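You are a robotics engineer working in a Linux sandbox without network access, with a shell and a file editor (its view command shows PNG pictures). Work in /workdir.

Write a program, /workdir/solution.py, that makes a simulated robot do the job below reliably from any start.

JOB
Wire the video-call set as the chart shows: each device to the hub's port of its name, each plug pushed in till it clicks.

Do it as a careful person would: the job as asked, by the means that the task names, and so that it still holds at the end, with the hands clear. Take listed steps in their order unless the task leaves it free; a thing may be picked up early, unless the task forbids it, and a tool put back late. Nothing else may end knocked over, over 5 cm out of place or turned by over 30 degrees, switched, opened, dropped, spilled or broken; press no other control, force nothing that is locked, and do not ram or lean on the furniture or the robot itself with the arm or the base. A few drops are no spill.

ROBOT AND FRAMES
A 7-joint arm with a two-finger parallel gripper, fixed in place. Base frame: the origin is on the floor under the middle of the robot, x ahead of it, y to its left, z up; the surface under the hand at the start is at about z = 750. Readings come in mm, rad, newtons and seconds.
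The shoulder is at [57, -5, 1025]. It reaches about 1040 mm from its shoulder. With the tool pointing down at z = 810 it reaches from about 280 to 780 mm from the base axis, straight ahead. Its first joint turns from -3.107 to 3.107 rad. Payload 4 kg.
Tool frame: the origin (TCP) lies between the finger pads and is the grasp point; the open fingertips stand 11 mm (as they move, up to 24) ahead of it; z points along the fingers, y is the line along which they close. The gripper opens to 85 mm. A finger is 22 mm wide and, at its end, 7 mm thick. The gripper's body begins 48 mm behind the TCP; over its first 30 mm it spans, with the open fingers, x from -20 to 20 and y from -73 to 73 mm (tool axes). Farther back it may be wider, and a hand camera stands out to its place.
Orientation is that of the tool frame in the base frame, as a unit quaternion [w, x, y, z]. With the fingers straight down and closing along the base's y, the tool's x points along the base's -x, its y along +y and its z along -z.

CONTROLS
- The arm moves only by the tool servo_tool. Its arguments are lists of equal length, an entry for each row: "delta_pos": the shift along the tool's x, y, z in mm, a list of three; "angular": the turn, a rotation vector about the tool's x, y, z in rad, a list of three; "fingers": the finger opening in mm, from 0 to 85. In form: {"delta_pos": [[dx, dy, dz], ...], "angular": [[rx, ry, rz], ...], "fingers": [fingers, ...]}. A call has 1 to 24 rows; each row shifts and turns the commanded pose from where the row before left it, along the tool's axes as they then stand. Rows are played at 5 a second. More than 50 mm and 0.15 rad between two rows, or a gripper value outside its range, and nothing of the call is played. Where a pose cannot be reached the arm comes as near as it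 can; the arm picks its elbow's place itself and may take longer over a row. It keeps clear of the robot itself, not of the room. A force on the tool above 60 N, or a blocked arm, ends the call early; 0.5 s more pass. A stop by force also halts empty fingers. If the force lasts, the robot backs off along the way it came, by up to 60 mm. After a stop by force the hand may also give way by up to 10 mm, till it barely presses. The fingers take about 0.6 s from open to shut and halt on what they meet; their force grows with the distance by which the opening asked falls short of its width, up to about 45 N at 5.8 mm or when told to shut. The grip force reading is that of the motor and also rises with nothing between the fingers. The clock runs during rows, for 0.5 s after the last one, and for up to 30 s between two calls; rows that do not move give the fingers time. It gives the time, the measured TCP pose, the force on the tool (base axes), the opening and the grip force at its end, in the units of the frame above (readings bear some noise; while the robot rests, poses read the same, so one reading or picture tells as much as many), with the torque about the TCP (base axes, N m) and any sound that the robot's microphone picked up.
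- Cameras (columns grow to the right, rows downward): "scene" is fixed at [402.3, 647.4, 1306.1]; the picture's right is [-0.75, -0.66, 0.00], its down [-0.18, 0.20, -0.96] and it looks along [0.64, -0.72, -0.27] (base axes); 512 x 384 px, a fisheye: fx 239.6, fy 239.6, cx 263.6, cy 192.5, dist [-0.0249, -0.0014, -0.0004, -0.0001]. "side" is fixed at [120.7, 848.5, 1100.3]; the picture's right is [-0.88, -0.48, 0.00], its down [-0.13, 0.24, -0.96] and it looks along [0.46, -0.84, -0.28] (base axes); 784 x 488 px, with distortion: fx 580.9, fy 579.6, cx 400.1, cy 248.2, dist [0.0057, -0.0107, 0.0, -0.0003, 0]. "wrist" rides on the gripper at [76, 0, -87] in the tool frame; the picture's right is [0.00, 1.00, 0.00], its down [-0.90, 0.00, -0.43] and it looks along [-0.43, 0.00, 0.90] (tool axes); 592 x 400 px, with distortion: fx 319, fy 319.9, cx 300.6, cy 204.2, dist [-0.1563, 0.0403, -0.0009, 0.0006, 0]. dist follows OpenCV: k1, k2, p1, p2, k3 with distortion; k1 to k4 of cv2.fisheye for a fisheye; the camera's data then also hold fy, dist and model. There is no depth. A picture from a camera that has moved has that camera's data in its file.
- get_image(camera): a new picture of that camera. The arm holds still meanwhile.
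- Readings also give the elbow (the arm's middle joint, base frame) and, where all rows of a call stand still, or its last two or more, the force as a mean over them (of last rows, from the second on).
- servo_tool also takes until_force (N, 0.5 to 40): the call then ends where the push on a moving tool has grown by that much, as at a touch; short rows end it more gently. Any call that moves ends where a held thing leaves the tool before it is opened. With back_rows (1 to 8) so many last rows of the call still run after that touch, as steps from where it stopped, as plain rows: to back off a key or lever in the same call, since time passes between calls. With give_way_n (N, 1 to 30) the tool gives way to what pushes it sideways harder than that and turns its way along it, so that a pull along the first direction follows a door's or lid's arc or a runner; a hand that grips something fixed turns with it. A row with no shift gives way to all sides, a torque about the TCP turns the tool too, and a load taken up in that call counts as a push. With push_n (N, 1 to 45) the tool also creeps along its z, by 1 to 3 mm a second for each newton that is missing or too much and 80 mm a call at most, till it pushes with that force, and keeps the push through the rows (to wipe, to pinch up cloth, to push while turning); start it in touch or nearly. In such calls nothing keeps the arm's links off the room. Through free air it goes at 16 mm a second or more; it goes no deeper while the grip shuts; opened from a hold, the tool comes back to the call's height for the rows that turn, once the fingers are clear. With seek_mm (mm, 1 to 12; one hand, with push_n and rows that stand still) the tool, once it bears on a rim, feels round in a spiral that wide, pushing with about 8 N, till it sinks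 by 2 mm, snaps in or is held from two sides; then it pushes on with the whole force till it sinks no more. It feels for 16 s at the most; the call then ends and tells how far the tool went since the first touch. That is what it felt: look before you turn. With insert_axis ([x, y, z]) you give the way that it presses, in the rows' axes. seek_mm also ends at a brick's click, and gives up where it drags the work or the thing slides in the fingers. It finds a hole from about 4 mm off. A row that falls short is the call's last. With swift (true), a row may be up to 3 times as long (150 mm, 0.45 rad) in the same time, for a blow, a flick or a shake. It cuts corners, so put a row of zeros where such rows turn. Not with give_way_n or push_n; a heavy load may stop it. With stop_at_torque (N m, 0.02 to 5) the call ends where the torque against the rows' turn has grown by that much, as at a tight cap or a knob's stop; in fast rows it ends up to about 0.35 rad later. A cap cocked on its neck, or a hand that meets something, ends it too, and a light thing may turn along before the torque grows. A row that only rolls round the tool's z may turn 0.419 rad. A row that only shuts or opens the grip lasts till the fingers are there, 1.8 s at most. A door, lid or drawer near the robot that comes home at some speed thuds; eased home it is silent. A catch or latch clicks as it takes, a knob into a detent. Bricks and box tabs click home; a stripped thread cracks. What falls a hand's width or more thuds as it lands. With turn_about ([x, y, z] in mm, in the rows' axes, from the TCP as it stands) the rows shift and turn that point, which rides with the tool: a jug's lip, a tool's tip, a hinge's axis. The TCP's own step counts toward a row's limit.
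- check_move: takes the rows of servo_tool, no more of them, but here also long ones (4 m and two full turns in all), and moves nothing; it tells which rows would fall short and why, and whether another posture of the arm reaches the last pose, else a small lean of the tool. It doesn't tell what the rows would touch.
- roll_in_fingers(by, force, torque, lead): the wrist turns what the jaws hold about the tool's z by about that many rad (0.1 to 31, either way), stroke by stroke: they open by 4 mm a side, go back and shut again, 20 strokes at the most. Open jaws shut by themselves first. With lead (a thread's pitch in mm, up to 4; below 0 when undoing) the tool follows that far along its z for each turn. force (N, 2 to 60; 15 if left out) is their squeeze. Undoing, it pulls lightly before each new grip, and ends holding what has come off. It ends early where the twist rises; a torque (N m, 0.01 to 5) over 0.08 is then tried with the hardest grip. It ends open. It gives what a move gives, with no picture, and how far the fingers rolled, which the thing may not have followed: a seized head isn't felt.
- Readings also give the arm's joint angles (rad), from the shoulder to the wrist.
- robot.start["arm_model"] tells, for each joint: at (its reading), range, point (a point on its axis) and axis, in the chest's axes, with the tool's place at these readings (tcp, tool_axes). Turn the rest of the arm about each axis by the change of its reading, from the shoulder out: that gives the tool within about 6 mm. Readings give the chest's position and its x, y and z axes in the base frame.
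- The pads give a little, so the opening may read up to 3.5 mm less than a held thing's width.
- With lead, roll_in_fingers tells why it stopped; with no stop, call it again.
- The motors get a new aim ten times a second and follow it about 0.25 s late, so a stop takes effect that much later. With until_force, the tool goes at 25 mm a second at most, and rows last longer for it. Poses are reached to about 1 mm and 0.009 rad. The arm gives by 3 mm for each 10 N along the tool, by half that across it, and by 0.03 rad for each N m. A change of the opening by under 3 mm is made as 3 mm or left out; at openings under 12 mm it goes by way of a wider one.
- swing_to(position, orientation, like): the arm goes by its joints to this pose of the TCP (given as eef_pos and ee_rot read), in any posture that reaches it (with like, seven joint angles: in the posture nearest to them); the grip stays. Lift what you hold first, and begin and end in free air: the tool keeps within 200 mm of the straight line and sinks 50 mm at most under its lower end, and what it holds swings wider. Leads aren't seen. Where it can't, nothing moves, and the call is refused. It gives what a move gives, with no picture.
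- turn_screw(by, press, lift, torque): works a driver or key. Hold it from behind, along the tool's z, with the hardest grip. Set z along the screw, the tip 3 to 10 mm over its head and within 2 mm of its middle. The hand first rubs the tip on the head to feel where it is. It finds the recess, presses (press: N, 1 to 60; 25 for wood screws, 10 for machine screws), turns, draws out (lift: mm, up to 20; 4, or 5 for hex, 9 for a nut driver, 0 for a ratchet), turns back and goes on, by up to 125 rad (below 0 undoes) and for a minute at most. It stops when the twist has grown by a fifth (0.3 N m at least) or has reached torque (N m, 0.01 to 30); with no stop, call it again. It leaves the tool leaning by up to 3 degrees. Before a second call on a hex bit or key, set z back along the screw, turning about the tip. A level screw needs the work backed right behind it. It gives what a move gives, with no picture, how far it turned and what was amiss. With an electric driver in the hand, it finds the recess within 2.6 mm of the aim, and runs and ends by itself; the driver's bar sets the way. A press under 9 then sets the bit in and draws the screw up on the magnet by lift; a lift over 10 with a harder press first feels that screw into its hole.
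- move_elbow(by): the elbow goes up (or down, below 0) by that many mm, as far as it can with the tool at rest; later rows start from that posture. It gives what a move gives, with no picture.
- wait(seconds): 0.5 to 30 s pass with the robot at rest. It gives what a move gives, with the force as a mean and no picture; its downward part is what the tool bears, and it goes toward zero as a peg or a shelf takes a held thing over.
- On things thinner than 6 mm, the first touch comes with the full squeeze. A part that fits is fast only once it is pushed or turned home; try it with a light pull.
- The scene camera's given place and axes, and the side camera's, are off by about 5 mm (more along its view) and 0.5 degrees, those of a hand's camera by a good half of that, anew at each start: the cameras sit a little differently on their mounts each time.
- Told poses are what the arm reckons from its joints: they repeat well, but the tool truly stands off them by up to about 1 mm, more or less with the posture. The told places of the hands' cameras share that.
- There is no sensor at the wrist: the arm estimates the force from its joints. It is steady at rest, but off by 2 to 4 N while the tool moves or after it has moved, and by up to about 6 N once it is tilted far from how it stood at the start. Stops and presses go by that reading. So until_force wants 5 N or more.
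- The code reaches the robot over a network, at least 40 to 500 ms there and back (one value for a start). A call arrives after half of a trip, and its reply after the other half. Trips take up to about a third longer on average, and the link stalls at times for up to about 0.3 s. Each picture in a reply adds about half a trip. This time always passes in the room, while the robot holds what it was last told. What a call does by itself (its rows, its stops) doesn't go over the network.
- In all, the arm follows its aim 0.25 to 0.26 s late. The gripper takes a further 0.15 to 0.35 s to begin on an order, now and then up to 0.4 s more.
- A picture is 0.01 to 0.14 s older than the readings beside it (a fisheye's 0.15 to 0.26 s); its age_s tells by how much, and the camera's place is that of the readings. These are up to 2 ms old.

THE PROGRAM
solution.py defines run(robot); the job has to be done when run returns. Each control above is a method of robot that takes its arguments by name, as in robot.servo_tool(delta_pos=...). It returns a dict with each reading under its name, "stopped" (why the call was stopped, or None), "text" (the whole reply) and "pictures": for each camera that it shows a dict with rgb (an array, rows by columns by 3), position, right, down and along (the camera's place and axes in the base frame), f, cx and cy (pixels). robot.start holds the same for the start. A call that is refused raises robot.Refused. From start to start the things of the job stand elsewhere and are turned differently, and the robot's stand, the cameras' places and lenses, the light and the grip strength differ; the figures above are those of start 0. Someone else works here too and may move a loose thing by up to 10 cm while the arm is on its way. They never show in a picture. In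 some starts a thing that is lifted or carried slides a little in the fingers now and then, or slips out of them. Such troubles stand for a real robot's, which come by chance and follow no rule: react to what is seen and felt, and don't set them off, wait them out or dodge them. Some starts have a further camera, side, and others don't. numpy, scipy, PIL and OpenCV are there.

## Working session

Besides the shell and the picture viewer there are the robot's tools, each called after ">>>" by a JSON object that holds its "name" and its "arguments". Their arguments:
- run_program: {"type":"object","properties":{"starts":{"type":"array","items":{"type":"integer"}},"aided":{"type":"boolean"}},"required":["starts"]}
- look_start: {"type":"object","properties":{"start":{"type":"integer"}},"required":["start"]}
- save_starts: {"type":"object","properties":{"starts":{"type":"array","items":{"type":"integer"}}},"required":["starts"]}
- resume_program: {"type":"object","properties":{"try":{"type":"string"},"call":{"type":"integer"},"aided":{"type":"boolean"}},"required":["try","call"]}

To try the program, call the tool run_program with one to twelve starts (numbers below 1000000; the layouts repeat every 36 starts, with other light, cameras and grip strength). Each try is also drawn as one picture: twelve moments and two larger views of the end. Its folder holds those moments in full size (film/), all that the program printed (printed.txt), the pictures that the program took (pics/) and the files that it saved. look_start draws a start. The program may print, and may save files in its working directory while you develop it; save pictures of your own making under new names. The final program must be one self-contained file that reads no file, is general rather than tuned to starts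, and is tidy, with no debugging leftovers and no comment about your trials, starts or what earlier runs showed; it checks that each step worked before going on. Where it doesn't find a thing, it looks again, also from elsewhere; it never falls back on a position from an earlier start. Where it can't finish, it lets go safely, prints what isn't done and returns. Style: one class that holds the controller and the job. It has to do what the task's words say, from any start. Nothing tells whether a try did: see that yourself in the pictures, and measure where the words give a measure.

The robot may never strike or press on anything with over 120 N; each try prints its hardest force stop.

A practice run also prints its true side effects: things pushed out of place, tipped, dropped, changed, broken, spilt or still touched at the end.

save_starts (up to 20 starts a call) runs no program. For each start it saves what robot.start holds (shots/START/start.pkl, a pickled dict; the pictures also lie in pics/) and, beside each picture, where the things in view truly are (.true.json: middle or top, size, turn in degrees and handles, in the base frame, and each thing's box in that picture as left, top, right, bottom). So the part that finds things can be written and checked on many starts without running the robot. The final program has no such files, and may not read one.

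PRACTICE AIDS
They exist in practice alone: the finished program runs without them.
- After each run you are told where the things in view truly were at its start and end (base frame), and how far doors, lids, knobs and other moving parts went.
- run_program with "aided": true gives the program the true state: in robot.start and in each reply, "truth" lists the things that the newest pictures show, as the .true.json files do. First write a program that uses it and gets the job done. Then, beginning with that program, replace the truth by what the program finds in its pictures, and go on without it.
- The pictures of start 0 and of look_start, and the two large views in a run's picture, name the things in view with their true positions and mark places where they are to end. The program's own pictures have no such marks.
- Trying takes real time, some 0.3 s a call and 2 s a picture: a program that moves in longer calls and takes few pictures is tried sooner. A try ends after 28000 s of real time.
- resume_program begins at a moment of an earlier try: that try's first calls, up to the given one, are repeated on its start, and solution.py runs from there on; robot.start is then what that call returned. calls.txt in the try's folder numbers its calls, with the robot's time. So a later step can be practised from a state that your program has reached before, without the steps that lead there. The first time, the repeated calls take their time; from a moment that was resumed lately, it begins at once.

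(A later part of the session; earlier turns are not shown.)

```bash
cd /workdir && cat src/h_cable.py src/i_plan.py
```

```text
    # ------------------------------------------------------------------------------ moving a lead
    def leaning(self, pinch, grasp):
        """The tool's pose for a pinched cable, leant about the cable if the reach asks for it."""
        for lean in sorted(np.arange(-0.7, 0.71, 0.05), key=abs):
            tool = pinch @ grasp
            axis = carry(tool, (1, 0, 0)) - tool[:3, 3]
            axis = np.r_[axis[:2] / np.linalg.norm(axis[:2]), 0]
            turn = frame(pinch[:3, 3]) @ nudge(np.r_[0, 0, 0, lean * axis]) @ frame(-pinch[:3, 3])
            if self.slack(turn @ tool) > 4 and self.clear(turn @ tool, 0.0):
                return turn @ tool
        return None

    def cable_moves(self, along, stations):
        """The tool's poses that pinch a cable at the first station and take it through the others.

        A station is a place, a yaw and a height; the cable runs at the given yaw at the first."""
        frames = [self.on_table(*station) for station in stations]
        turned = stations[-1][1] - stations[0][1]
        for tilt in (0.0, 0.25, -0.25, 0.45, -0.45):
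            for yaw in sorted(wrapped(along + np.array([0, np.pi])), key=lambda y: abs(y + turned / 2 - 0.2)):
                grasp = cable_grasp(yaw - stations[0][1], tilt)
                first = frames[0] @ grasp
                if (max(abs(yaw), abs(yaw + turned)) > 2.4 or self.slack(first) < 4
                        or self.slack(shifted(first, (0, 0, 35))) < 0 or not self.clear(first, 16.0)):
                    continue
                poses = [self.leaning(pinch, grasp) for pinch in frames[1:]]
                if all(pose is not None for pose in poses):
                    return [first] + poses
        return None

    def pinch(self, lead, index, pose):
        """Takes a lead's cable at one of its points."""
        at, along = cable_frame(lead.cable, index)
        self.spent.append(at)
        self.fingers = 30.0
        self.travel(self.passable(shifted(pose, (0, 0, 80))), shifted(pose, (0, 0, 35)), rest=2)
        image = top_view([self.look()], self.rail, False)[0][lead.colour]
        shifts = np.arange(-8, 8.1, 0.5)[:, None] * unit(along + np.pi / 2)
        stretch = lead.cable[max(index - 3, 0):index + 4]
        shown = ndimage.gaussian_filter1d(read(image, stretch + shifts[:, None]).mean(1), 2.0)
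        shift = shifts[np.argmax(shown)]
        self.note("pinch", lead.colour, at.round(), "shift", shift.round(1), round(float(shown.max()), 2))
        if shown.max() < 0.25:
            raise Setback(f"the {lead.colour} lead isn't where it was")
        deeper = 0.3 if overhang(at) < 20 else 4 + 1.3 * sag(at)
        pose = shifted(pose, self.rail[:3, :2] @ shift - [0, 0, deeper])
        self.fingers = 15.0
        self.move(shifted(pose, (0, 0, 18)), shifted(pose, (0, 0, 8)), step=12, rest=2)
        self.play([pose], step=5, rest=1)
        self.grip(0)
        self.note("pinched", self.reading["finger_gap"], self.reading["grip_force"], self.force())
        if not 0.1 < self.reading["finger_gap"] < 4.0:
            raise Setback(f"the {lead.colour} cable isn't between the fingers, or not alone")

    def shift_lead(self, lead, index, poses, pause, goal):
        """Pinches a lead, takes it through the poses and lets go. It rests at one, to stop swinging.

        As long as the lead may catch on another, the arm stops at a light pull."""
        self.pinch(lead, index, poses[0])
        self.aim = self.tool()
        self.way_back = [shifted(poses[0], (0, 0, 8))]
        self.spent.append(goal)
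        self.travel(*poses[1:min(pause, 7)], step=24, rest=0, until_force=PULL)
        self.travel(*poses[min(pause - 1, 7):pause], step=24, rest=4)
        self.note("carried", self.reading["finger_gap"], self.force())
        if self.reading["finger_gap"] < 0.1:
            raise Setback(f"the {lead.colour} lead slipped out of the fingers")
        self.way_back = [poses[-1]]
        self.travel(*poses[pause:], step=22)
        self.let_go(18.0, 55.0)

    def draw_by_plug(self, plug, tilt, goals):
        """Takes a plug through the poses, with its lead trailing, and lets go."""
        self.spent += [plug.at, carry(np.linalg.inv(self.rail), goals[-1][:3, 3])[:2]]
        grasp = np.linalg.inv(self.take_plug(plug, tilt))
        self.travel(*(goal @ grasp for goal in goals), step=24, until_force=PULL)
        self.let_go(plug.kind.width + 10)

    # ------------------------------------------------------------------------------------ planning
    def survey(self, places):
        """Looks at the table from above these places and finds the leads that aren't done."""
        self.rise()
        self.fingers, views = OPEN, []
        if carry(np.linalg.inv(self.rail), self.aim[:3, 3])[1] > 0:
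            places = places[::-1]
        aside, tilt = VIEWPOINTS[self.blind % len(VIEWPOINTS)]
        for y in places:
            target = carry(self.rail, (-145, y + aside, -PORT_HEIGHT))
            self.travel(self.passable(self.eye_at(target, 380, tilt=tilt, above=0.14)))
            views.append(self.look())
        self.note("joints", self.reading["joint angles"])
        self.unwind()
        return self.read_scene(views)

    def read_scene(self, views):
        maps, seen = top_view(views, self.rail)
        maps["white"][(overhang(PLAN) > -3) & (maps["white"] < 0.55)] = 0
        fixed = np.zeros(seen.shape, np.float32)
        for port in self.home:
            cv2.polylines(fixed, [cells([(0, port), (-42, port)])], False, 1.0, 16)
        plugs = [plug for plug in find_plugs(maps) if plug.at[0] < -22 or abs(plug.yaw) > 0.6]
        leads = [lead for colour in KINDS for lead in
                 self.leads_of(colour, [plug for plug in plugs if plug.colour == colour], maps, views)]
        self.note("scene", [(l.colour, [(p.at.round().tolist(), round(p.yaw, 1), round(p.score, 1)) for p in l.plugs], len(l.cable), [r[0] for r in l.rows], l.anchor) for l in leads])
        return Record(maps=maps, seen=seen, fixed=fixed, leads=leads, lenient=self.blind > 2)

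    def leads_of(self, colour, plugs, maps, views):
        """Joins the loose plugs of one colour to each other, or to the ends that are home."""
        rows = [row for row in CHART if row[1] == colour]
        free = [row for row in rows if self.home.isdisjoint(row[2:])]
        begun = [Record(row=row, port=port, at=self.seen_at(views, (-40, port, 0))) for row in rows
                 for port in row[2:] if port in self.home and not self.home.issuperset(row[2:])]
        loose, single, leads = plugs[:2 * len(free) + len(begun)], [], []
        while loose:
            plug = loose.pop(0)
            others = loose + [other for other, _ in single]
            cable, end = trace(maps, plug, [rear(other) for other in others] + [one.at for one in begun])
            if end is None:
                single.append((plug, cable))
            elif end < len(others):
                loose = [other for other in loose if other is not others[end]]
                single = [entry for entry in single if entry[0] is not others[end]]
                leads.append(make_lead([plug, others[end]], cable, free))
            else:
                socket = begun.pop(end - len(others))
                leads.append(make_lead([plug], cable, [socket.row], socket.port))
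        for socket in begun:
            found = hidden_plug(maps, colour, socket.at)
            near = [entry for entry in single if found and np.linalg.norm(entry[0].at - found[0].at) < 30]
            if single and not free:
                near = single
            if near or found:
                plug, cable = near[0] if near else found
                single = [entry for entry in single if entry[0] is not plug]
                leads.append(make_lead([plug], cable, [socket.row], socket.port))
        leads += [make_lead([plug], cable, free) for plug, cable in single]
        if len(views) > 1 and sum(lead.anchor is None for lead in leads) < len(free):
            wired = [follow(maps, colour, self.seen_at(views, (-40, port, 0)), np.pi)
                     for row in rows for port in row[2:] if self.home.issuperset(row[2:])]
            found = hidden_lead(maps, colour, wired + [lead.course for lead in leads])
            leads += [make_lead(*found, free)] if found else []
        return leads

    def seen_at(self, views, point):
        """Where a raised point of the rail's frame shows in the top view."""
        eye = min((carry(np.linalg.inv(self.rail), view.pose[:3, 3]) for view in views),
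                  key=lambda eye: abs(eye[1] - point[1]))
        return (eye + (point - eye) * (eye[2] + PORT_HEIGHT - 4) / (eye[2] - point[2]))[:2]

    def repeats(self, places):
        """How often the fingers have been at each of these places to no avail."""
        return sum((np.linalg.norm(places - place, axis=-1) < 12).astype(float) for place in self.spent)

    def pluggable(self, scene, plug, port, turn=1.6):
        """The act that takes this plug from where it lies into the port, or None."""
        if abs(plug.yaw) > turn or overhang(plug.at) > -15 or not lies_free(scene, plug):
            return None
        tilt, back = self.grasp_tilt(plug, port), 0 if tip_is_free(scene, plug) else 25
        return None if tilt is None else partial(self.plug_in, plug, port, tilt, back)

    def second_plug_steps(self, scene, lead):
        """Ways to go on with a lead that has one end home."""
        row, (plug,) = lead.rows[0], lead.plugs
        port = sum(row[2:]) - lead.anchor
        act = self.pluggable(scene, plug, port, 2.0)
        if act is not None:
            yield Step(0.0, "plug", lead, row, act)
        yield from self.tug_steps(scene, lead, row, 1.0, port)

    def tug_steps(self, scene, lead, row, cost, port=None):
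        """A way to lay a lead's first plug in a free place, by the cable just behind it."""
        plug, room = lead.plugs[0], room_round(scene, lead)
        indices = [i for i in range(3, min(len(lead.cable) - 2, 44)) if can_pinch(scene, lead, i)]
        spots = patch(np.arange(-210.0, -69, 10), np.arange(-400.0, 401, 10))
        for index in sorted(indices, key=lambda i: i + 4 * self.repeats(lead.cable[i]))[:16:5]:
            at, along = cable_frame(lead.cable, index)
            behind = 5 * index + RELIEF + plug.kind.length / 2
            way = 0 if port is None else np.sign(port - lead.anchor)
            options = []
            for yaw in (0.0, -0.45, 0.45) if port is None else way * np.array([0.5, 0.8, 1.1]):
                grips, apart = spots - behind * unit(yaw), np.linalg.norm(spots - plug.at, axis=1)
                rating = (crowding(room, plug.kind, spots, yaw) + apart / 200 + 5 * (apart < 25)
                          + np.maximum(overhang(grips) + 15, 0) / 10 + self.repeats(grips))
                if port is None:
                    rating += abs(yaw) + np.maximum(np.abs(spots[:, 1]) - 300, 0) / 100
                else:
                    pull = np.linalg.norm(grips - [-90, lead.anchor], axis=1) + 5 * index
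                    side = (spots[:, 1] - lead.anchor) * way
                    rating += 9 * (pull > min(CABLE, 5 * len(lead.cable)) - 90) + np.abs(side - 40 - 100 * abs(yaw)) / 80
                options += [(rating[k], grips[k], spots[k], yaw) for k in np.argsort(rating)[:8]]
            start, lift = float(wrapped(along + np.pi)), 35 + 2.5 * index
            for rating, grip, spot, yaw in sorted(options, key=lambda option: option[0]):
                poses = self.cable_moves(along, [
                    (at, start, 0), (at + 25 * unit(along), start, lift), (grip + 35 * unit(yaw), yaw, lift),
                    (grip + 10 * unit(yaw), yaw, 15), (grip, yaw, 7)])
                landed = Record(at=spot, yaw=yaw, kind=plug.kind)
                if poses is not None and (port is None or self.grasp_tilt(landed, port) is not None):
                    yield Step(cost + rating, "tug", lead, row,
                               partial(self.shift_lead, lead, index, poses, 3, grip), (index, spot, yaw))
                    return

    def first_plug_steps(self, scene, lead, row):
        """Ways to plug in one end of a loose lead from where it lies."""
        plugs, ports = sorted(lead.plugs, key=lambda plug: plug.at[1]), sorted(row[2:])
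        for k in (0, 1) if len(plugs) == 2 else ():
            plug, other, port = plugs[k], plugs[1 - k], ports[k]
            strain = first_plug_strain(other.at, port, ports[1 - k])
            act = self.pluggable(scene, plug, port) if strain < 2.5 and abs(other.yaw) < 1.2 else None
            if act is not None:
                hindered = self.pluggable(scene, other, ports[1 - k]) is None
                yield Step(2 + strain + 1.5 * hindered + 0.7 * (not tip_is_free(scene, plug)),
                           "plug", lead, row, act)

    def carry_steps(self, scene, lead, row):
        """A way to lift a loose lead by its middle and lay it down before its ports."""
        kind, ports, whole = lead.plugs[0].kind, sorted(row[2:]), len(lead.plugs) == 2
        middle = (len(lead.cable) - 1) / 2 if whole else CABLE / 10
        indices = [i for i in range(int(middle) - 12, min(int(middle) + 14, len(lead.cable) - 3))
                   if can_pinch(scene, lead, i)]
        indices.sort(key=lambda i: abs(i - middle) + 1.5 * self.repeats(lead.cable[i]))
        centre = np.mean([lead.cable[0], lead.cable[min(int(2 * middle), len(lead.cable) - 1)]], 0)
        if np.linalg.norm(centre - lead.cable[0]) > 60 and not whole:
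            centre = lead.cable[0]
        centre = centre + 25 * np.mean([unit(plug.yaw) for plug in lead.plugs], 0)
        covered = any(plug.at[0] > -190 and min(other[2:]) - 20 < plug.at[1] < max(other[2:]) + 20
                      for plug in lead.plugs for other in CHART if self.home.issuperset(other[2:]))
        room = room_round(scene, lead)
        spots = patch(np.arange(-175.0, -69, 7.5), np.arange(-390.0, 391, 7.5))
        for index in indices[:16:4]:
            at, along = cable_frame(lead.cable, index)
            facing = max(wrapped(along + np.array([1, -1]) * np.pi / 2),
                         key=lambda yaw: unit(yaw) @ (lead.cable.mean(0) - at))
            longer = 5 * (index - middle) * np.sign(np.sin(along - facing))
            options = []
            for yaw in (0.0, -0.3, 0.3):
                right, left = np.moveaxis(placed(np.array([(longer, -29), (-longer, 29)]), spots, yaw), 1, 0)
                rating = (crowding(room, kind, right, yaw) + crowding(room, kind, left, yaw) + 2 * abs(yaw)
                          + np.minimum(first_plug_strain(left, *ports), first_plug_strain(right, *ports[::-1]))
                          + np.abs(spots[:, 0] + 105) / 150 + 3 * (np.linalg.norm(spots - centre, axis=1) < 25)
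                          + self.repeats(spots))
                options += [(rating[k], spots[k], yaw, (right[k], left[k])) for k in np.argsort(rating)[:25]]
            for rating, spot, yaw, landed in sorted(options, key=lambda option: option[0]):
                if any(self.grasp_tilt(Record(at=place, yaw=yaw, kind=kind), port) is None
                       for place, port in zip(landed, ports)):
                    continue
                stations, pause = carry_stations(at, facing, centre, covered, spot, yaw, abs(longer))
                poses = self.cable_moves(along, stations)
                if poses is not None:
                    yield Step(3.5 + rating + abs(longer) / 25 + 2 * (not whole), "carry", lead, row,
                               partial(self.shift_lead, lead, index, poses, pause, spot), (longer, spot, yaw, covered))
                    return
                break

    def drag_steps(self, scene, lead, cost):
        """A way to draw a lead by any free point of its cable to where there is more room."""
        indices = [i for i in range(2, len(lead.cable) - 2) if can_pinch(scene, lead, i)]
        spots = patch(np.arange(-225.0, -149, 25), np.arange(-400.0, 401, 20))
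        cramped = np.maximum(50 - read(room_round(scene, lead), spots), 0) / 20
        cramped += np.maximum(overhang(spots) + 25, 0) / 10 + self.repeats(spots)
        for index in sorted(indices, key=lambda i: i + 20 * self.repeats(lead.cable[i]))[::3]:
            at, along = cable_frame(lead.cable, index)
            rating = cramped + np.abs(np.linalg.norm(spots - at, axis=1) - 100) / 40
            if lead.anchor is not None:
                pull = np.linalg.norm(spots - [-40, lead.anchor], axis=1) + 5 * index
                rating += 9 * (pull > min(CABLE, 5 * len(lead.cable)) - 30)
            spot = spots[np.argmin(rating)]
            poses = self.cable_moves(along, [(at, 0, 0), (at, 0, 25), (spot, 0, 25), (spot, 0, 7)])
            if poses is not None and rating.min() < 9:
                yield Step(cost + rating.min(), "drag", lead, None,
                           partial(self.shift_lead, lead, index, poses, 3, spot), (index, spot))
                return

    def draw_steps(self, scene, lead, plug):
        """Ways to draw a loose lead out by one of its plugs, along the front of the table."""
        if overhang(plug.at) > -15 or not lies_free(scene, plug):
            return
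        room, low = room_round(scene, lead), plug.kind.height / 2 + 2
        for way in (-1, 1):
            spots, yaw = patch([-200.0], plug.at[1] + way * np.arange(120, 301, 20)), way * 1.3
            rating = (crowding(room, plug.kind, spots, yaw) + self.repeats(spots) + self.repeats(plug.at)
                      + (300 - np.abs(spots[:, 1] - plug.at[1])) / 120 + abs(wrapped(yaw - plug.yaw)))
            for k in np.argsort(rating):
                goals = [self.on_table(plug.at, plug.yaw, low + 15),
                         self.on_table((-200, plug.at[1] + 60 * way), yaw, low + 25),
                         self.on_table(spots[k], yaw, low + 25), self.on_table(spots[k], yaw, low)]
                tilt = self.tilt_for(plug, goals)
                if tilt is not None and rating[k] < 9 and abs(spots[k, 1]) < 470:
                    yield Step(9 + rating[k], "draw", lead, None, partial(self.draw_by_plug, plug, tilt, goals), spots[k])
                    break

    def last_resorts(self, scene, lead):
        """Ways to get a lead out of a place where the usual steps don't serve."""
        loose = lead.anchor is None
        ports = [(row, port) for row in lead.rows for port in row[2:] if port != lead.anchor]
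        for plug, cable in zip(lead.plugs, (lead.cable, lead.cable[::-1])):
            row, port = min(ports, key=lambda entry: abs(entry[1] - plug.at[1]))
            act = self.pluggable(scene, plug, port, 2.8)
            if act is not None:
                yield Step((18 if loose else 3) + abs(plug.yaw), "plug", lead, row, act)
            if loose:
                plugs = sorted(lead.plugs, key=lambda other: other is not plug)
                yield from self.tug_steps(scene, make_lead(plugs, cable, lead.rows), None, 10.0)
                yield from self.draw_steps(scene, lead, plug)
        yield from self.drag_steps(scene, lead, 13.0 if loose else 8.0)

    def loose_lead_steps(self, scene, lead, rows, resorts):
        """Ways to begin with a loose lead. Those on top come first, and tangles are undone early."""
        others = [other for other in scene.leads if other is not lead]
        under = np.array([lies_over(scene.maps, other, lead) for other in others if touches(other, lead)])
        to_plug = np.interp(under, (-0.5, -0.2, 0.2, 0.6), (-1, 2, 2, 7)).sum()
        to_carry = np.interp(under, (-0.5, 0.2, 0.6), (-1.5, -1, 7)).sum()
        covering = [(plug.at[1], 0.3 + 2.0 * lies_badly(other, others)) for other in others for plug in other.plugs]
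        for row in rows:
            extra = abs(row[3]) / 150 + sum(cost for y, cost in covering if min(row[2:]) < y < max(row[2:]))
            yield from dearer(self.first_plug_steps(scene, lead, row), extra + to_plug)
            yield from dearer(self.carry_steps(scene, lead, row), extra + to_carry)
        if resorts:
            yield from dearer(self.last_resorts(scene, lead), max(to_plug, 0) / 2 + 4 * (not lies_badly(lead, others)))

    def steps(self, scene, only):
        """All the ways to get on with the job, or only with one row, from what the survey shows."""
        for lead in scene.leads:
            rows = [row for row in lead.rows if only in (None, row)]
            if rows and lead.anchor is None:
                yield from self.loose_lead_steps(scene, lead, rows, only is None)
            elif rows:
                yield from self.second_plug_steps(scene, lead)
                yield from self.last_resorts(scene, lead)

    def advance(self, row):
        """Looks and takes the best step. Gives the chart's row if its lead is still to be finished."""
        scene = self.survey([-345, -115, 115, 345] if row is None else [np.mean(row[2:])])
        steps = [step._replace(cost=step.cost + 1.5 * self.tried[step.name, step.lead.colour])
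                 for step in self.steps(scene, row)]
        steps.sort(key=lambda step: step.cost)
        self.note("steps", [(round(float(s.cost), 1), s.name, s.lead.colour, s.row and s.row[0]) for s in steps[:7]], steps and steps[0].info)
        if not steps or (row is not None and steps[0].cost > 8):
            self.blind += row is None
            raise Setback("there is no good way to go on from this view")
        step = steps[0]
        self.tried[step.name, step.lead.colour] += 1
        step.take()
        return None if step.row is None or self.home.issuperset(step.row[2:]) else step.row

    def withdraw(self):
        """Puts down what the hand holds and takes the hand up from the table."""
        self.aim = self.tool()
        with suppress(Setback):
            if self.way_back and self.fingers == 0 and self.reading["finger_gap"] > 0.1:
                self.travel(*self.way_back, step=20)
        self.aim, self.way_back = self.tool(), []
        with suppress(Setback):
            if self.fingers == 0:
                self.grip(min(max(self.reading["finger_gap"] + 10, 16), OPEN))
            self.aim = self.tool()
            self.play([self.aim @ frame((0, 0, -40))], step=25)
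        self.rise()

    def wire(self, row=None):
        """Does the job, step by step, and prints what is left undone."""
        for _ in range(ROUNDS):
            self.checkpoint(row)
            try:
                if not self.calibrated:
                    self.find_rail()
                    self.calibrate()
                elif len(self.home) < len(PORTS):
                    row = self.advance(row)
                else:
                    self.check_plugs()
                    break
            except Setback as trouble:
                self.note("SETBACK", trouble)
                self.withdraw()
                row = None
        self.withdraw()
        left = [name for name, _, *ports in CHART if not self.checked.issuperset(ports)]
        print(f"Not done or not checked: {', '.join(left)}." if left else "All six leads are wired.")
```

>>> {"name": "run_program", "arguments": {"starts": [21,22,23,24,25,26,27,28,29,30,31,32]}}

```text
start 21: the program ran to its end; ended at 814 s after 439 calls; force stops 0; side effects: none; picture: runs/028_start21/film.png
truly, at the start (base frame, mm): red lead middle [429.0, 80.0, 753.0]; red plug middle [533.0, 73.0, 756.0], turned -109.0 degrees; red plug middle [514.0, 20.0, 756.0], turned -109.0 degrees; blue lead middle [442.0, 225.0, 753.0]; blue plug middle [545.0, 222.0, 756.0], turned -107.0 degrees; blue plug middle [528.0, 169.0, 756.0], turned -107.0 degrees; yellow lead middle [462.0, 499.0, 752.0]; yellow plug middle [559.0, 528.0, 755.0], turned -90.0 degrees; yellow plug middle [560.0, 472.0, 755.0], turned -90.0 degrees; green lead middle [356.0, -264.0, 750.0]; green plug middle [434.0, -200.0, 755.0], turned -67.0 degrees; green plug middle [456.0, -251.0, 755.0], turned -67.0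 degrees; blue lead middle [383.0, -93.0, 752.0]; blue plug middle [475.0, -47.0, 756.0], turned -79.0 degrees; blue plug middle [485.0, -102.0, 756.0], turned -79.0 degrees; white lead middle [435.0, 344.0, 753.0]
truly, at the end (base frame, mm): red lead middle [515.0, 328.0, 772.0]; red plug middle [599.0, 445.0, 786.0], turned -90.0 degrees; red plug middle [599.0, 210.0, 786.0], turned -91.0 degrees; blue lead middle [509.0, 265.0, 766.0]; blue plug middle [598.0, 364.0, 786.0], turned -89.0 degrees; blue plug middle [598.0, 166.0, 786.0], turned -92.0 degrees; yellow lead middle [504.0, 203.0, 768.0]; yellow plug middle [596.0, 284.0, 786.0], turned -89.0 degrees; yellow plug middle [596.0, 122.0, 787.0], turned -91.0 degrees; green lead middle [504.0, -3.0, 768.0]; green plug middle [596.0, 77.0, 786.0], turned -89.0 degrees; green plug middle [596.0, -84.0, 786.0], turned -93.0 degrees; blue lead middle [509.0, -66.0, 766.0]; blue plug middle [598.0, 34.0, 786.0], turned -90.0 degrees; blue plug middle [598.0, -165.0, 786.0], turned -92.0 degrees; white lead middle [514.0, -129.0, 772.0]
All six leads are wired.
home 12 rounds 19 setbacks 0

start 22: the program ran to its end; ended at 695 s after 391 calls; force stops 0; side effects: none; picture: runs/028_start22/film.png
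truly, at the start (base frame, mm): red lead middle [465.0, 29.0, 753.0]; red plug middle [527.0, 113.0, 756.0], turned -52.0 degrees; red plug middle [561.0, 69.0, 756.0], turned -52.0 degrees; blue lead middle [451.0, 266.0, 753.0]; blue plug middle [540.0, 319.0, 756.0], turned -75.0 degrees; blue plug middle [554.0, 265.0, 756.0], turned -75.0 degrees; yellow lead middle [458.0, 606.0, 752.0]; yellow plug middle [559.0, 600.0, 755.0], turned -109.0 degrees; yellow plug middle [540.0, 547.0, 755.0], turned -109.0 degrees; green lead middle [376.0, -105.0, 752.0]; green plug middle [475.0, -129.0, 755.0], turned -120.0 degrees; green plug middle [447.0, -177.0, 755.0], turned -120.0 degrees; blue lead middle [434.0, -78.0, 755.0]; blue plug middle [519.0, -13.0, 756.0], turned -68.0 degrees; blue plug middle [539.0, -65.0, 756.0], turned -68.0 degrees; white lead middle [435.0, 415.0, 753.0]
truly, at the end (base frame, mm): red lead middle [515.0, 428.0, 772.0]; red plug middle [599.0, 545.0, 786.0], turned -90.0 degrees; red plug middle [599.0, 310.0, 786.0], turned -91.0 degrees; blue lead middle [509.0, 364.0, 766.0]; blue plug middle [599.0, 464.0, 786.0], turned -89.0 degrees; blue plug middle [599.0, 266.0, 786.0], turned -91.0 degrees; yellow lead middle [504.0, 303.0, 767.0]; yellow plug middle [596.0, 384.0, 786.0], turned -88.0 degrees; yellow plug middle [596.0, 222.0, 786.0], turned -92.0 degrees; green lead middle [504.0, 99.0, 768.0]; green plug middle [597.0, 178.0, 786.0], turned -90.0 degrees; green plug middle [595.0, 16.0, 786.0], turned -94.0 degrees; blue lead middle [507.0, 37.0, 768.0]; blue plug middle [598.0, 134.0, 786.0], turned -89.0 degrees; blue plug middle [598.0, -65.0, 786.0], turned -91.0 degrees; white lead middle [514.0, -28.0,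 773.0]
All six leads are wired.
home 12 rounds 19 setbacks 0

start 23: the program ran to its end; ended at 871 s after 422 calls; force stops 0; side effects: none; picture: runs/028_start23/film.png
truly, at the start (base frame, mm): red lead middle [493.0, 189.0, 754.0]; red plug middle [591.0, 164.0, 756.0], turned -120.0 degrees; red plug middle [568.0, 115.0, 756.0], turned -120.0 degrees; blue lead middle [498.0, 282.0, 753.0]; blue plug middle [604.0, 298.0, 756.0], turned -94.0 degrees; blue plug middle [590.0, 246.0, 757.0], turned -95.0 degrees; yellow lead middle [429.0, 572.0, 752.0]; yellow plug middle [525.0, 542.0, 755.0], turned -124.0 degrees; yellow plug middle [494.0, 495.0, 755.0], turned -124.0 degrees; green lead middle [414.0, -147.0, 751.0]; green plug middle [501.0, -96.0, 755.0], turned -76.0 degrees; green plug middle [515.0, -151.0, 755.0], turned -76.0 degrees; blue lead middle [443.0, -11.0, 752.0]; blue plug middle [526.0, 50.0, 756.0], turned -70.0 degrees; blue plug middle [545.0, -2.0, 756.0], turned -70.0 degrees; white lead middle [457.0, 445.0, 753.0]
truly, at the end (base frame, mm): red lead middle [564.0, 428.0, 778.0]; red plug middle [649.0, 310.0, 786.0], turned 90.0 degrees; red plug middle [649.0, 545.0, 786.0], turned 90.0 degrees; blue lead middle [558.0, 361.0, 767.0]; blue plug middle [648.0, 464.0, 786.0], turned -88.0 degrees; blue plug middle [648.0, 266.0, 786.0], turned -90.0 degrees; yellow lead middle [554.0, 302.0, 768.0]; yellow plug middle [646.0, 384.0, 786.0], turned -88.0 degrees; yellow plug middle [646.0, 223.0, 786.0], turned -91.0 degrees; green lead middle [554.0, 96.0, 769.0]; green plug middle [646.0, 178.0, 786.0], turned -89.0 degrees; green plug middle [646.0, 15.0, 786.0], turned -90.0 degrees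; blue lead middle [559.0, 34.0, 765.0]; blue plug middle [648.0, 134.0, 786.0], turned -89.0 degrees; blue plug middle [648.0, -64.0, 786.0], turned -92.0 degrees; white lead middle [565.0, -29.0, 771.0]
All six leads are wired.
home 12 rounds 21 setbacks 0

start 24: the program ran to its end; ended at 814 s after 433 calls; force stops 0; side effects: none; picture: runs/028_start24/film.png
truly, at the start (base frame, mm): red lead middle [524.0, -18.0, 754.0]; red plug middle [586.0, 69.0, 756.0], turned -51.0 degrees; red plug middle [617.0, 21.0, 756.0], turned -51.0 degrees; blue lead middle [559.0, 177.0, 754.0]; blue plug middle [662.0, 181.0, 756.0], turned -103.0 degrees; blue plug middle [649.0, 127.0, 756.0], turned -103.0 degrees; yellow lead middle [540.0, 518.0, 752.0]; yellow plug middle [636.0, 485.0, 755.0], turned -125.0 degrees; yellow plug middle [605.0, 439.0, 755.0], turned -125.0 degrees; green lead middle [437.0, -216.0, 748.0]; green plug middle [538.0, -213.0, 755.0], turned -104.0 degrees; green plug middle [525.0, -267.0, 755.0], turned -104.0 degrees; blue lead middle [542.0, -78.0, 754.0]; blue plug middle [645.0, -95.0, 756.0], turned -114.0 degrees; blue plug middle [620.0, -146.0, 756.0], turned -116.0 degrees; white lead middle [526.0, 239.0, 753.0]
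truly, at the end (base frame, mm): red lead middle [616.0, 328.0, 765.0]; red plug middle [697.0, 445.0, 786.0], turned -89.0 degrees; red plug middle [699.0, 210.0, 786.0], turned -91.0 degrees; blue lead middle [609.0, 265.0, 772.0]; blue plug middle [698.0, 166.0, 786.0], turned 89.0 degrees; blue plug middle [698.0, 365.0, 786.0], turned 91.0 degrees; yellow lead middle [604.0, 204.0, 768.0]; yellow plug middle [696.0, 285.0, 786.0], turned -90.0 degrees; yellow plug middle [696.0, 122.0, 786.0], turned -91.0 degrees; green lead middle [604.0, -3.0, 768.0]; green plug middle [696.0, 78.0, 786.0], turned -89.0 degrees; green plug middle [695.0, -85.0, 786.0], turned -91.0 degrees; blue lead middle [609.0, -65.0, 771.0]; blue plug middle [698.0, -165.0, 786.0], turned 90.0 degrees; blue plug middle [698.0, 34.0, 786.0], turned 91.0 degrees; white lead middle [614.0, -128.0, 772.0]
All six leads are wired.
home 12 rounds 23 setbacks 2

start 25: the program ran to its end; ended at 782 s after 399 calls; force stops 0; side effects: none; picture: runs/028_start25/film.png
truly, at the start (base frame, mm): red lead middle [521.0, -78.0, 753.0]; red plug middle [623.0, -56.0, 756.0], turned -93.0 degrees; red plug middle [620.0, -112.0, 756.0], turned -93.0 degrees; blue lead middle [558.0, 62.0, 753.0]; blue plug middle [661.0, 56.0, 756.0], turned -109.0 degrees; blue plug middle [642.0, 3.0, 756.0], turned -109.0 degrees; yellow lead middle [549.0, 329.0, 752.0]; yellow plug middle [624.0, 397.0, 755.0], turned -64.0 degrees; yellow plug middle [648.0, 347.0, 755.0], turned -64.0 degrees; green lead middle [545.0, -307.0, 752.0]; green plug middle [646.0, -298.0, 755.0], turned -101.0 degrees; green plug middle [635.0, -353.0, 755.0], turned -101.0 degrees; blue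 lead middle [508.0, -254.0, 754.0]; blue plug middle [597.0, -203.0, 756.0], turned -78.0 degrees; blue plug middle [611.0, -258.0, 757.0], turned -76.0 degrees; white lead middle [465.0, 201.0, 752.0]
truly, at the end (base frame, mm): red lead middle [614.0, 229.0, 772.0]; red plug middle [699.0, 345.0, 786.0], turned -90.0 degrees; red plug middle [698.0, 110.0, 786.0], turned -91.0 degrees; blue lead middle [608.0, 165.0, 769.0]; blue plug middle [698.0, 265.0, 786.0], turned -89.0 degrees; blue plug middle [698.0, 66.0, 786.0], turned -91.0 degrees; yellow lead middle [604.0, 104.0, 767.0]; yellow plug middle [696.0, 185.0, 786.0], turned -89.0 degrees; yellow plug middle [696.0, 22.0, 786.0], turned -91.0 degrees; green lead middle [604.0, -102.0, 768.0]; green plug middle [696.0, -22.0, 787.0], turned -89.0 degrees; green plug middle [695.0, -185.0, 786.0], turned -92.0 degrees; blue lead middle [609.0, -166.0, 766.0]; blue plug middle [698.0, -67.0, 786.0], turned -89.0 degrees; blue plug middle [698.0, -265.0, 786.0], turned -92.0 degrees; white lead middle [614.0, -228.0, 772.0]
All six leads are wired.
home 12 rounds 20 setbacks 0

start 26: the program ran to its end; ended at 663 s after 392 calls; force stops 0; side effects: none; picture: runs/028_start26/film.png
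truly, at the start (base frame, mm): red lead middle [348.0, 78.0, 752.0]; red plug middle [452.0, 85.0, 756.0], turned -102.0 degrees; red plug middle [440.0, 30.0, 756.0], turned -102.0 degrees; blue lead middle [385.0, 239.0, 753.0]; blue plug middle [488.0, 229.0, 756.0], turned -112.0 degrees; blue plug middle [468.0, 177.0, 756.0], turned -111.0 degrees; yellow lead middle [368.0, 429.0, 752.0]; yellow plug middle [465.0, 459.0, 755.0], turned -89.0 degrees; yellow plug middle [466.0, 403.0, 755.0], turned -89.0 degrees; green lead middle [363.0, -206.0, 752.0]; green plug middle [463.0, -189.0, 755.0], turned -96.0 degrees; green plug middle [457.0, -245.0, 755.0], turned -96.0 degrees; blue lead middle [363.0, -34.0, 753.0]; blue plug middle [462.0, -65.0, 756.0], turned -123.0 degrees; blue plug middle [431.0, -112.0, 756.0], turned -123.0 degrees; white lead middle [344.0, 314.0, 754.0]
truly, at the end (base frame, mm): red lead middle [465.0, 328.0, 772.0]; red plug middle [549.0, 445.0, 786.0], turned -90.0 degrees; red plug middle [549.0, 210.0, 786.0], turned -90.0 degrees; blue lead middle [459.0, 265.0, 766.0]; blue plug middle [549.0, 365.0, 786.0], turned -89.0 degrees; blue plug middle [548.0, 166.0, 786.0], turned -91.0 degrees; yellow lead middle [454.0, 203.0, 769.0]; yellow plug middle [546.0, 284.0, 786.0], turned -89.0 degrees; yellow plug middle [546.0, 122.0, 787.0], turned -91.0 degrees; green lead middle [453.0, -3.0, 769.0]; green plug middle [546.0, 78.0, 786.0], turned -90.0 degrees; green plug middle [546.0, -85.0, 786.0], turned -91.0 degrees; blue lead middle [459.0, -66.0, 766.0]; blue plug middle [548.0, 33.0, 786.0], turned -89.0 degrees; blue plug middle [548.0, -165.0, 786.0], turned -91.0 degrees; white lead middle [464.0, -127.0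, 771.0]
All six leads are wired.
home 12 rounds 18 setbacks 0

start 27: the program ran to its end; ended at 780 s after 464 calls; force stops 0; side effects: none; picture: runs/028_start27/film.png
truly, at the start (base frame, mm): red lead middle [411.0, 48.0, 753.0]; red plug middle [512.0, 70.0, 756.0], turned -93.0 degrees; red plug middle [509.0, 14.0, 756.0], turned -93.0 degrees; blue lead middle [383.0, 219.0, 753.0]; blue plug middle [484.0, 241.0, 756.0], turned -94.0 degrees; blue plug middle [480.0, 185.0, 756.0], turned -94.0 degrees; yellow lead middle [330.0, 411.0, 754.0]; yellow plug middle [417.0, 465.0, 755.0], turned -75.0 degrees; yellow plug middle [431.0, 409.0, 756.0], turned -74.0 degrees; green lead middle [370.0, -207.0, 753.0]; green plug middle [474.0, -215.0, 756.0], turned -108.0 degrees; green plug middle [450.0, -263.0, 755.0], turned -109.0 degrees; blue lead middle [380.0, -155.0, 754.0]; blue plug middle [451.0, -87.0, 756.0], turned -65.0 degrees; blue plug middle [485.0, -131.0, 756.0], turned -62.0 degrees; white lead middle [372.0, 343.0, 753.0]
truly, at the end (base frame, mm): red lead middle [464.0, 328.0, 770.0]; red plug middle [549.0, 445.0, 786.0], turned -90.0 degrees; red plug middle [548.0, 210.0, 785.0], turned -90.0 degrees; blue lead middle [458.0, 261.0, 768.0]; blue plug middle [548.0, 364.0, 786.0], turned -88.0 degrees; blue plug middle [548.0, 166.0, 786.0], turned -92.0 degrees; yellow lead middle [454.0, 207.0, 767.0]; yellow plug middle [546.0, 284.0, 786.0], turned -89.0 degrees; yellow plug middle [546.0, 122.0, 786.0], turned -91.0 degrees; green lead middle [454.0, -3.0, 768.0]; green plug middle [546.0, 77.0, 786.0], turned -89.0 degrees; green plug middle [546.0, -85.0, 786.0], turned -92.0 degrees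; blue lead middle [458.0, -65.0, 766.0]; blue plug middle [547.0, 33.0, 786.0], turned -89.0 degrees; blue plug middle [548.0, -165.0, 786.0], turned -92.0 degrees; white lead middle [464.0, -128.0, 772.0]
All six leads are wired.
home 12 rounds 20 setbacks 0

start 28: the program ran to its end; ended at 1384 s after 748 calls; force stops 0; side effects: none; picture: runs/028_start28/film.png
truly, at the start (base frame, mm): red lead middle [516.0, -75.0, 753.0]; red plug middle [585.0, 3.0, 756.0], turned -57.0 degrees; red plug middle [615.0, -45.0, 756.0], turned -57.0 degrees; blue lead middle [510.0, 60.0, 753.0]; blue plug middle [576.0, 123.0, 756.0], turned -65.0 degrees; blue plug middle [620.0, 89.0, 756.0], turned -66.0 degrees; yellow lead middle [482.0, 438.0, 752.0]; yellow plug middle [581.0, 416.0, 755.0], turned -118.0 degrees; yellow plug middle [554.0, 367.0, 755.0], turned -118.0 degrees; green lead middle [535.0, -288.0, 754.0]; green plug middle [634.0, -287.0, 755.0], turned -107.0 degrees; green plug middle [624.0, -342.0, 755.0], turned -105.0 degrees; blue lead middle [545.0, -199.0, 753.0]; blue plug middle [646.0, -173.0, 756.0], turned -89.0 degrees; blue plug middle [644.0, -230.0, 757.0], turned -94.0 degrees; white lead middle [511.0, 165.0, 753.0]
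truly, at the end (base frame, mm): red lead middle [614.0, 278.0, 772.0]; red plug middle [699.0, 395.0, 786.0], turned -90.0 degrees; red plug middle [699.0, 160.0, 786.0], turned -91.0 degrees; blue lead middle [609.0, 216.0, 766.0]; blue plug middle [699.0, 315.0, 786.0], turned -89.0 degrees; blue plug middle [698.0, 116.0, 786.0], turned -91.0 degrees; yellow lead middle [605.0, 154.0, 767.0]; yellow plug middle [697.0, 235.0, 786.0], turned -90.0 degrees; yellow plug middle [696.0, 72.0, 786.0], turned -91.0 degrees; green lead middle [549.0, 3.0, 769.0]; green plug middle [515.0, -121.0, 764.0], turned 5.0 degrees; green plug middle [696.0, 27.0, 786.0], turned 91.0 degrees; blue lead middle [609.0, -116.0, 766.0]; blue plug middle [698.0, -17.0, 786.0], turned -88.0 degrees; blue plug middle [698.0, -215.0, 786.0], turned -91.0 degrees; white lead middle [614.0, -177.0, 770.0]
lution.py", line 1475, in wire
    self.checkpoint(row)
    ~~~~~~~~~~~~~~~^^^^^
  File "solution.py", line 1517, in checkpoint
    raise RuntimeError("too many rounds")
RuntimeError: too many rounds

home 11 rounds 45 setbacks 11

start 29: the program ran to its end; ended at 678 s after 387 calls; force stops 0; side effects: none; picture: runs/028_start29/film.png
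truly, at the start (base frame, mm): red lead middle [496.0, -33.0, 755.0]; red plug middle [583.0, 25.0, 756.0], turned -72.0 degrees; red plug middle [599.0, -28.0, 756.0], turned -73.0 degrees; blue lead middle [496.0, 196.0, 753.0]; blue plug middle [599.0, 190.0, 756.0], turned -109.0 degrees; blue plug middle [581.0, 137.0, 756.0], turned -109.0 degrees; yellow lead middle [408.0, 467.0, 751.0]; yellow plug middle [507.0, 448.0, 755.0], turned -117.0 degrees; yellow plug middle [482.0, 398.0, 755.0], turned -117.0 degrees; green lead middle [489.0, -233.0, 752.0]; green plug middle [586.0, -204.0, 755.0], turned -89.0 degrees; green plug middle [587.0, -260.0, 755.0], turned -89.0 degrees; blue lead middle [505.0, -100.0, 753.0]; blue plug middle [606.0, -80.0, 756.0], turned -93.0 degrees; blue plug middle [602.0, -135.0, 756.0], turned -94.0 degrees; white lead middle [512.0, 343.0, 753.0]
truly, at the end (base frame, mm): red lead middle [564.0, 328.0, 772.0]; red plug middle [649.0, 445.0, 786.0], turned -89.0 degrees; red plug middle [648.0, 210.0, 786.0], turned -91.0 degrees; blue lead middle [558.0, 263.0, 766.0]; blue plug middle [648.0, 364.0, 786.0], turned -89.0 degrees; blue plug middle [648.0, 166.0, 786.0], turned -91.0 degrees; yellow lead middle [554.0, 203.0, 767.0]; yellow plug middle [646.0, 284.0, 786.0], turned -89.0 degrees; yellow plug middle [646.0, 122.0, 786.0], turned -91.0 degrees; green lead middle [554.0, -2.0, 768.0]; green plug middle [646.0, 78.0, 787.0], turned -90.0 degrees; green plug middle [646.0, -84.0, 786.0], turned -93.0 degrees; blue lead middle [559.0, -66.0, 766.0]; blue plug middle [648.0, 34.0, 786.0], turned -90.0 degrees; blue plug middle [648.0, -165.0, 786.0], turned -91.0 degrees; white lead middle [564.0, -134.0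, 771.0]
All six leads are wired.
home 12 rounds 19 setbacks 0

start 30: the program ran to its end; ended at 1024 s after 542 calls; force stops 0; side effects: none; picture: runs/028_start30/film.png
truly, at the start (base frame, mm): red lead middle [541.0, -18.0, 755.0]; red plug middle [634.0, 15.0, 757.0], turned -88.0 degrees; red plug middle [647.0, -43.0, 757.0], turned -89.0 degrees; blue lead middle [541.0, 45.0, 754.0]; blue plug middle [614.0, 115.0, 756.0], turned -61.0 degrees; blue plug middle [643.0, 67.0, 756.0], turned -62.0 degrees; yellow lead middle [564.0, 481.0, 752.0]; yellow plug middle [665.0, 470.0, 755.0], turned -112.0 degrees; yellow plug middle [644.0, 418.0, 755.0], turned -112.0 degrees; green lead middle [547.0, -345.0, 752.0]; green plug middle [636.0, -295.0, 755.0], turned -77.0 degrees; green plug middle [649.0, -350.0, 755.0], turned -77.0 degrees; blue lead middle [548.0, -85.0, 753.0]; blue plug middle [644.0, -121.0, 756.0], turned -125.0 degrees; blue plug middle [612.0, -167.0, 756.0], turned -125.0 degrees; white lead middle [538.0, 327.0, 753.0]
truly, at the end (base frame, mm): red lead middle [614.0, 278.0, 780.0]; red plug middle [699.0, 160.0, 786.0], turned 88.0 degrees; red plug middle [699.0, 395.0, 786.0], turned 90.0 degrees; blue lead middle [607.0, 211.0, 772.0]; blue plug middle [698.0, 314.0, 786.0], turned -89.0 degrees; blue plug middle [698.0, 116.0, 786.0], turned -90.0 degrees; yellow lead middle [604.0, 152.0, 766.0]; yellow plug middle [696.0, 234.0, 786.0], turned -88.0 degrees; yellow plug middle [696.0, 72.0, 786.0], turned -90.0 degrees; green lead middle [604.0, -53.0, 768.0]; green plug middle [696.0, 27.0, 787.0], turned -89.0 degrees; green plug middle [696.0, -134.0, 786.0], turned -93.0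 degrees; blue lead middle [609.0, -116.0, 766.0]; blue plug middle [698.0, -16.0, 786.0], turned -90.0 degrees; blue plug middle [698.0, -215.0, 786.0], turned -91.0 degrees; white lead middle [614.0, -177.0, 772.0]
All six leads are wired.
home 12 rounds 26 setbacks 2

start 31: the program ran to its end; ended at 776 s after 395 calls; force stops 0; side effects: none; picture: runs/028_start31/film.png
truly, at the start (base frame, mm): red lead middle [421.0, -20.0, 753.0]; red plug middle [521.0, 1.0, 756.0], turned -93.0 degrees; red plug middle [520.0, -56.0, 756.0], turned -96.0 degrees; blue lead middle [402.0, 52.0, 754.0]; blue plug middle [487.0, 114.0, 756.0], turned -66.0 degrees; blue plug middle [505.0, 59.0, 756.0], turned -73.0 degrees; yellow lead middle [331.0, 341.0, 747.0]; yellow plug middle [418.0, 393.0, 756.0], turned -75.0 degrees; yellow plug middle [432.0, 339.0, 755.0], turned -75.0 degrees; green lead middle [464.0, -360.0, 752.0]; green plug middle [555.0, -317.0, 755.0], turned -81.0 degrees; green plug middle [564.0, -372.0, 755.0], turned -81.0 degrees; blue lead middle [395.0, -161.0, 752.0]; blue plug middle [497.0, -151.0, 756.0], turned -100.0 degrees; blue plug middle [488.0, -206.0, 756.0], turned -100.0 degrees; white lead middle [406.0, 269.0, 752.0]
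truly, at the end (base frame, mm): red lead middle [515.0, 277.0, 772.0]; red plug middle [599.0, 395.0, 786.0], turned -90.0 degrees; red plug middle [599.0, 160.0, 786.0], turned -90.0 degrees; blue lead middle [509.0, 215.0, 766.0]; blue plug middle [599.0, 315.0, 786.0], turned -89.0 degrees; blue plug middle [597.0, 116.0, 786.0], turned -91.0 degrees; yellow lead middle [504.0, 151.0, 768.0]; yellow plug middle [596.0, 234.0, 786.0], turned -87.0 degrees; yellow plug middle [596.0, 72.0, 787.0], turned -90.0 degrees; green lead middle [504.0, -54.0, 767.0]; green plug middle [596.0, 27.0, 786.0], turned -88.0 degrees; green plug middle [596.0, -135.0, 786.0], turned -92.0 degrees; blue lead middle [509.0, -116.0, 766.0]; blue plug middle [598.0, -17.0, 786.0], turned -89.0 degrees; blue plug middle [598.0, -215.0, 786.0], turned -92.0 degrees; white lead middle [515.0, -180.0, 771.0]
All six leads are wired.
home 12 rounds 19 setbacks 0

start 32: the program ran to its end; ended at 828 s after 446 calls; force stops 0; side effects: none; picture: runs/028_start32/film.png
truly, at the start (base frame, mm): red lead middle [448.0, 169.0, 753.0]; red plug middle [555.0, 162.0, 756.0], turned -115.0 degrees; red plug middle [532.0, 111.0, 756.0], turned -115.0 degrees; blue lead middle [410.0, 268.0, 754.0]; blue plug middle [513.0, 264.0, 757.0], turned -108.0 degrees; blue plug middle [495.0, 210.0, 756.0], turned -108.0 degrees; yellow lead middle [368.0, 540.0, 752.0]; yellow plug middle [470.0, 545.0, 755.0], turned -103.0 degrees; yellow plug middle [457.0, 491.0, 755.0], turned -103.0 degrees; green lead middle [456.0, -211.0, 752.0]; green plug middle [527.0, -139.0, 755.0], turned -61.0 degrees; green plug middle [555.0, -188.0, 755.0], turned -61.0 degrees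; blue lead middle [392.0, -6.0, 752.0]; blue plug middle [495.0, 1.0, 756.0], turned -102.0 degrees; blue plug middle [484.0, -54.0, 756.0], turned -102.0 degrees; white lead middle [469.0, 320.0, 753.0]
truly, at the end (base frame, mm): red lead middle [514.0, 426.0, 772.0]; red plug middle [598.0, 545.0, 786.0], turned -90.0 degrees; red plug middle [599.0, 310.0, 786.0], turned -91.0 degrees; blue lead middle [508.0, 366.0, 766.0]; blue plug middle [598.0, 464.0, 786.0], turned -88.0 degrees; blue plug middle [598.0, 267.0, 786.0], turned -92.0 degrees; yellow lead middle [504.0, 302.0, 767.0]; yellow plug middle [596.0, 384.0, 786.0], turned -88.0 degrees; yellow plug middle [596.0, 222.0, 786.0], turned -91.0 degrees; green lead middle [504.0, 98.0, 768.0]; green plug middle [596.0, 177.0, 786.0], turned -89.0 degrees; green plug middle [595.0, 16.0, 786.0], turned -94.0 degrees; blue lead middle [509.0, 35.0, 766.0]; blue plug middle [598.0, 134.0, 786.0], turned -90.0 degrees; blue plug middle [598.0, -65.0, 786.0], turned -92.0 degrees; white lead middle [514.0, -28.0, 773.0]
All six leads are wired.
home 12 rounds 21 setbacks 1
```

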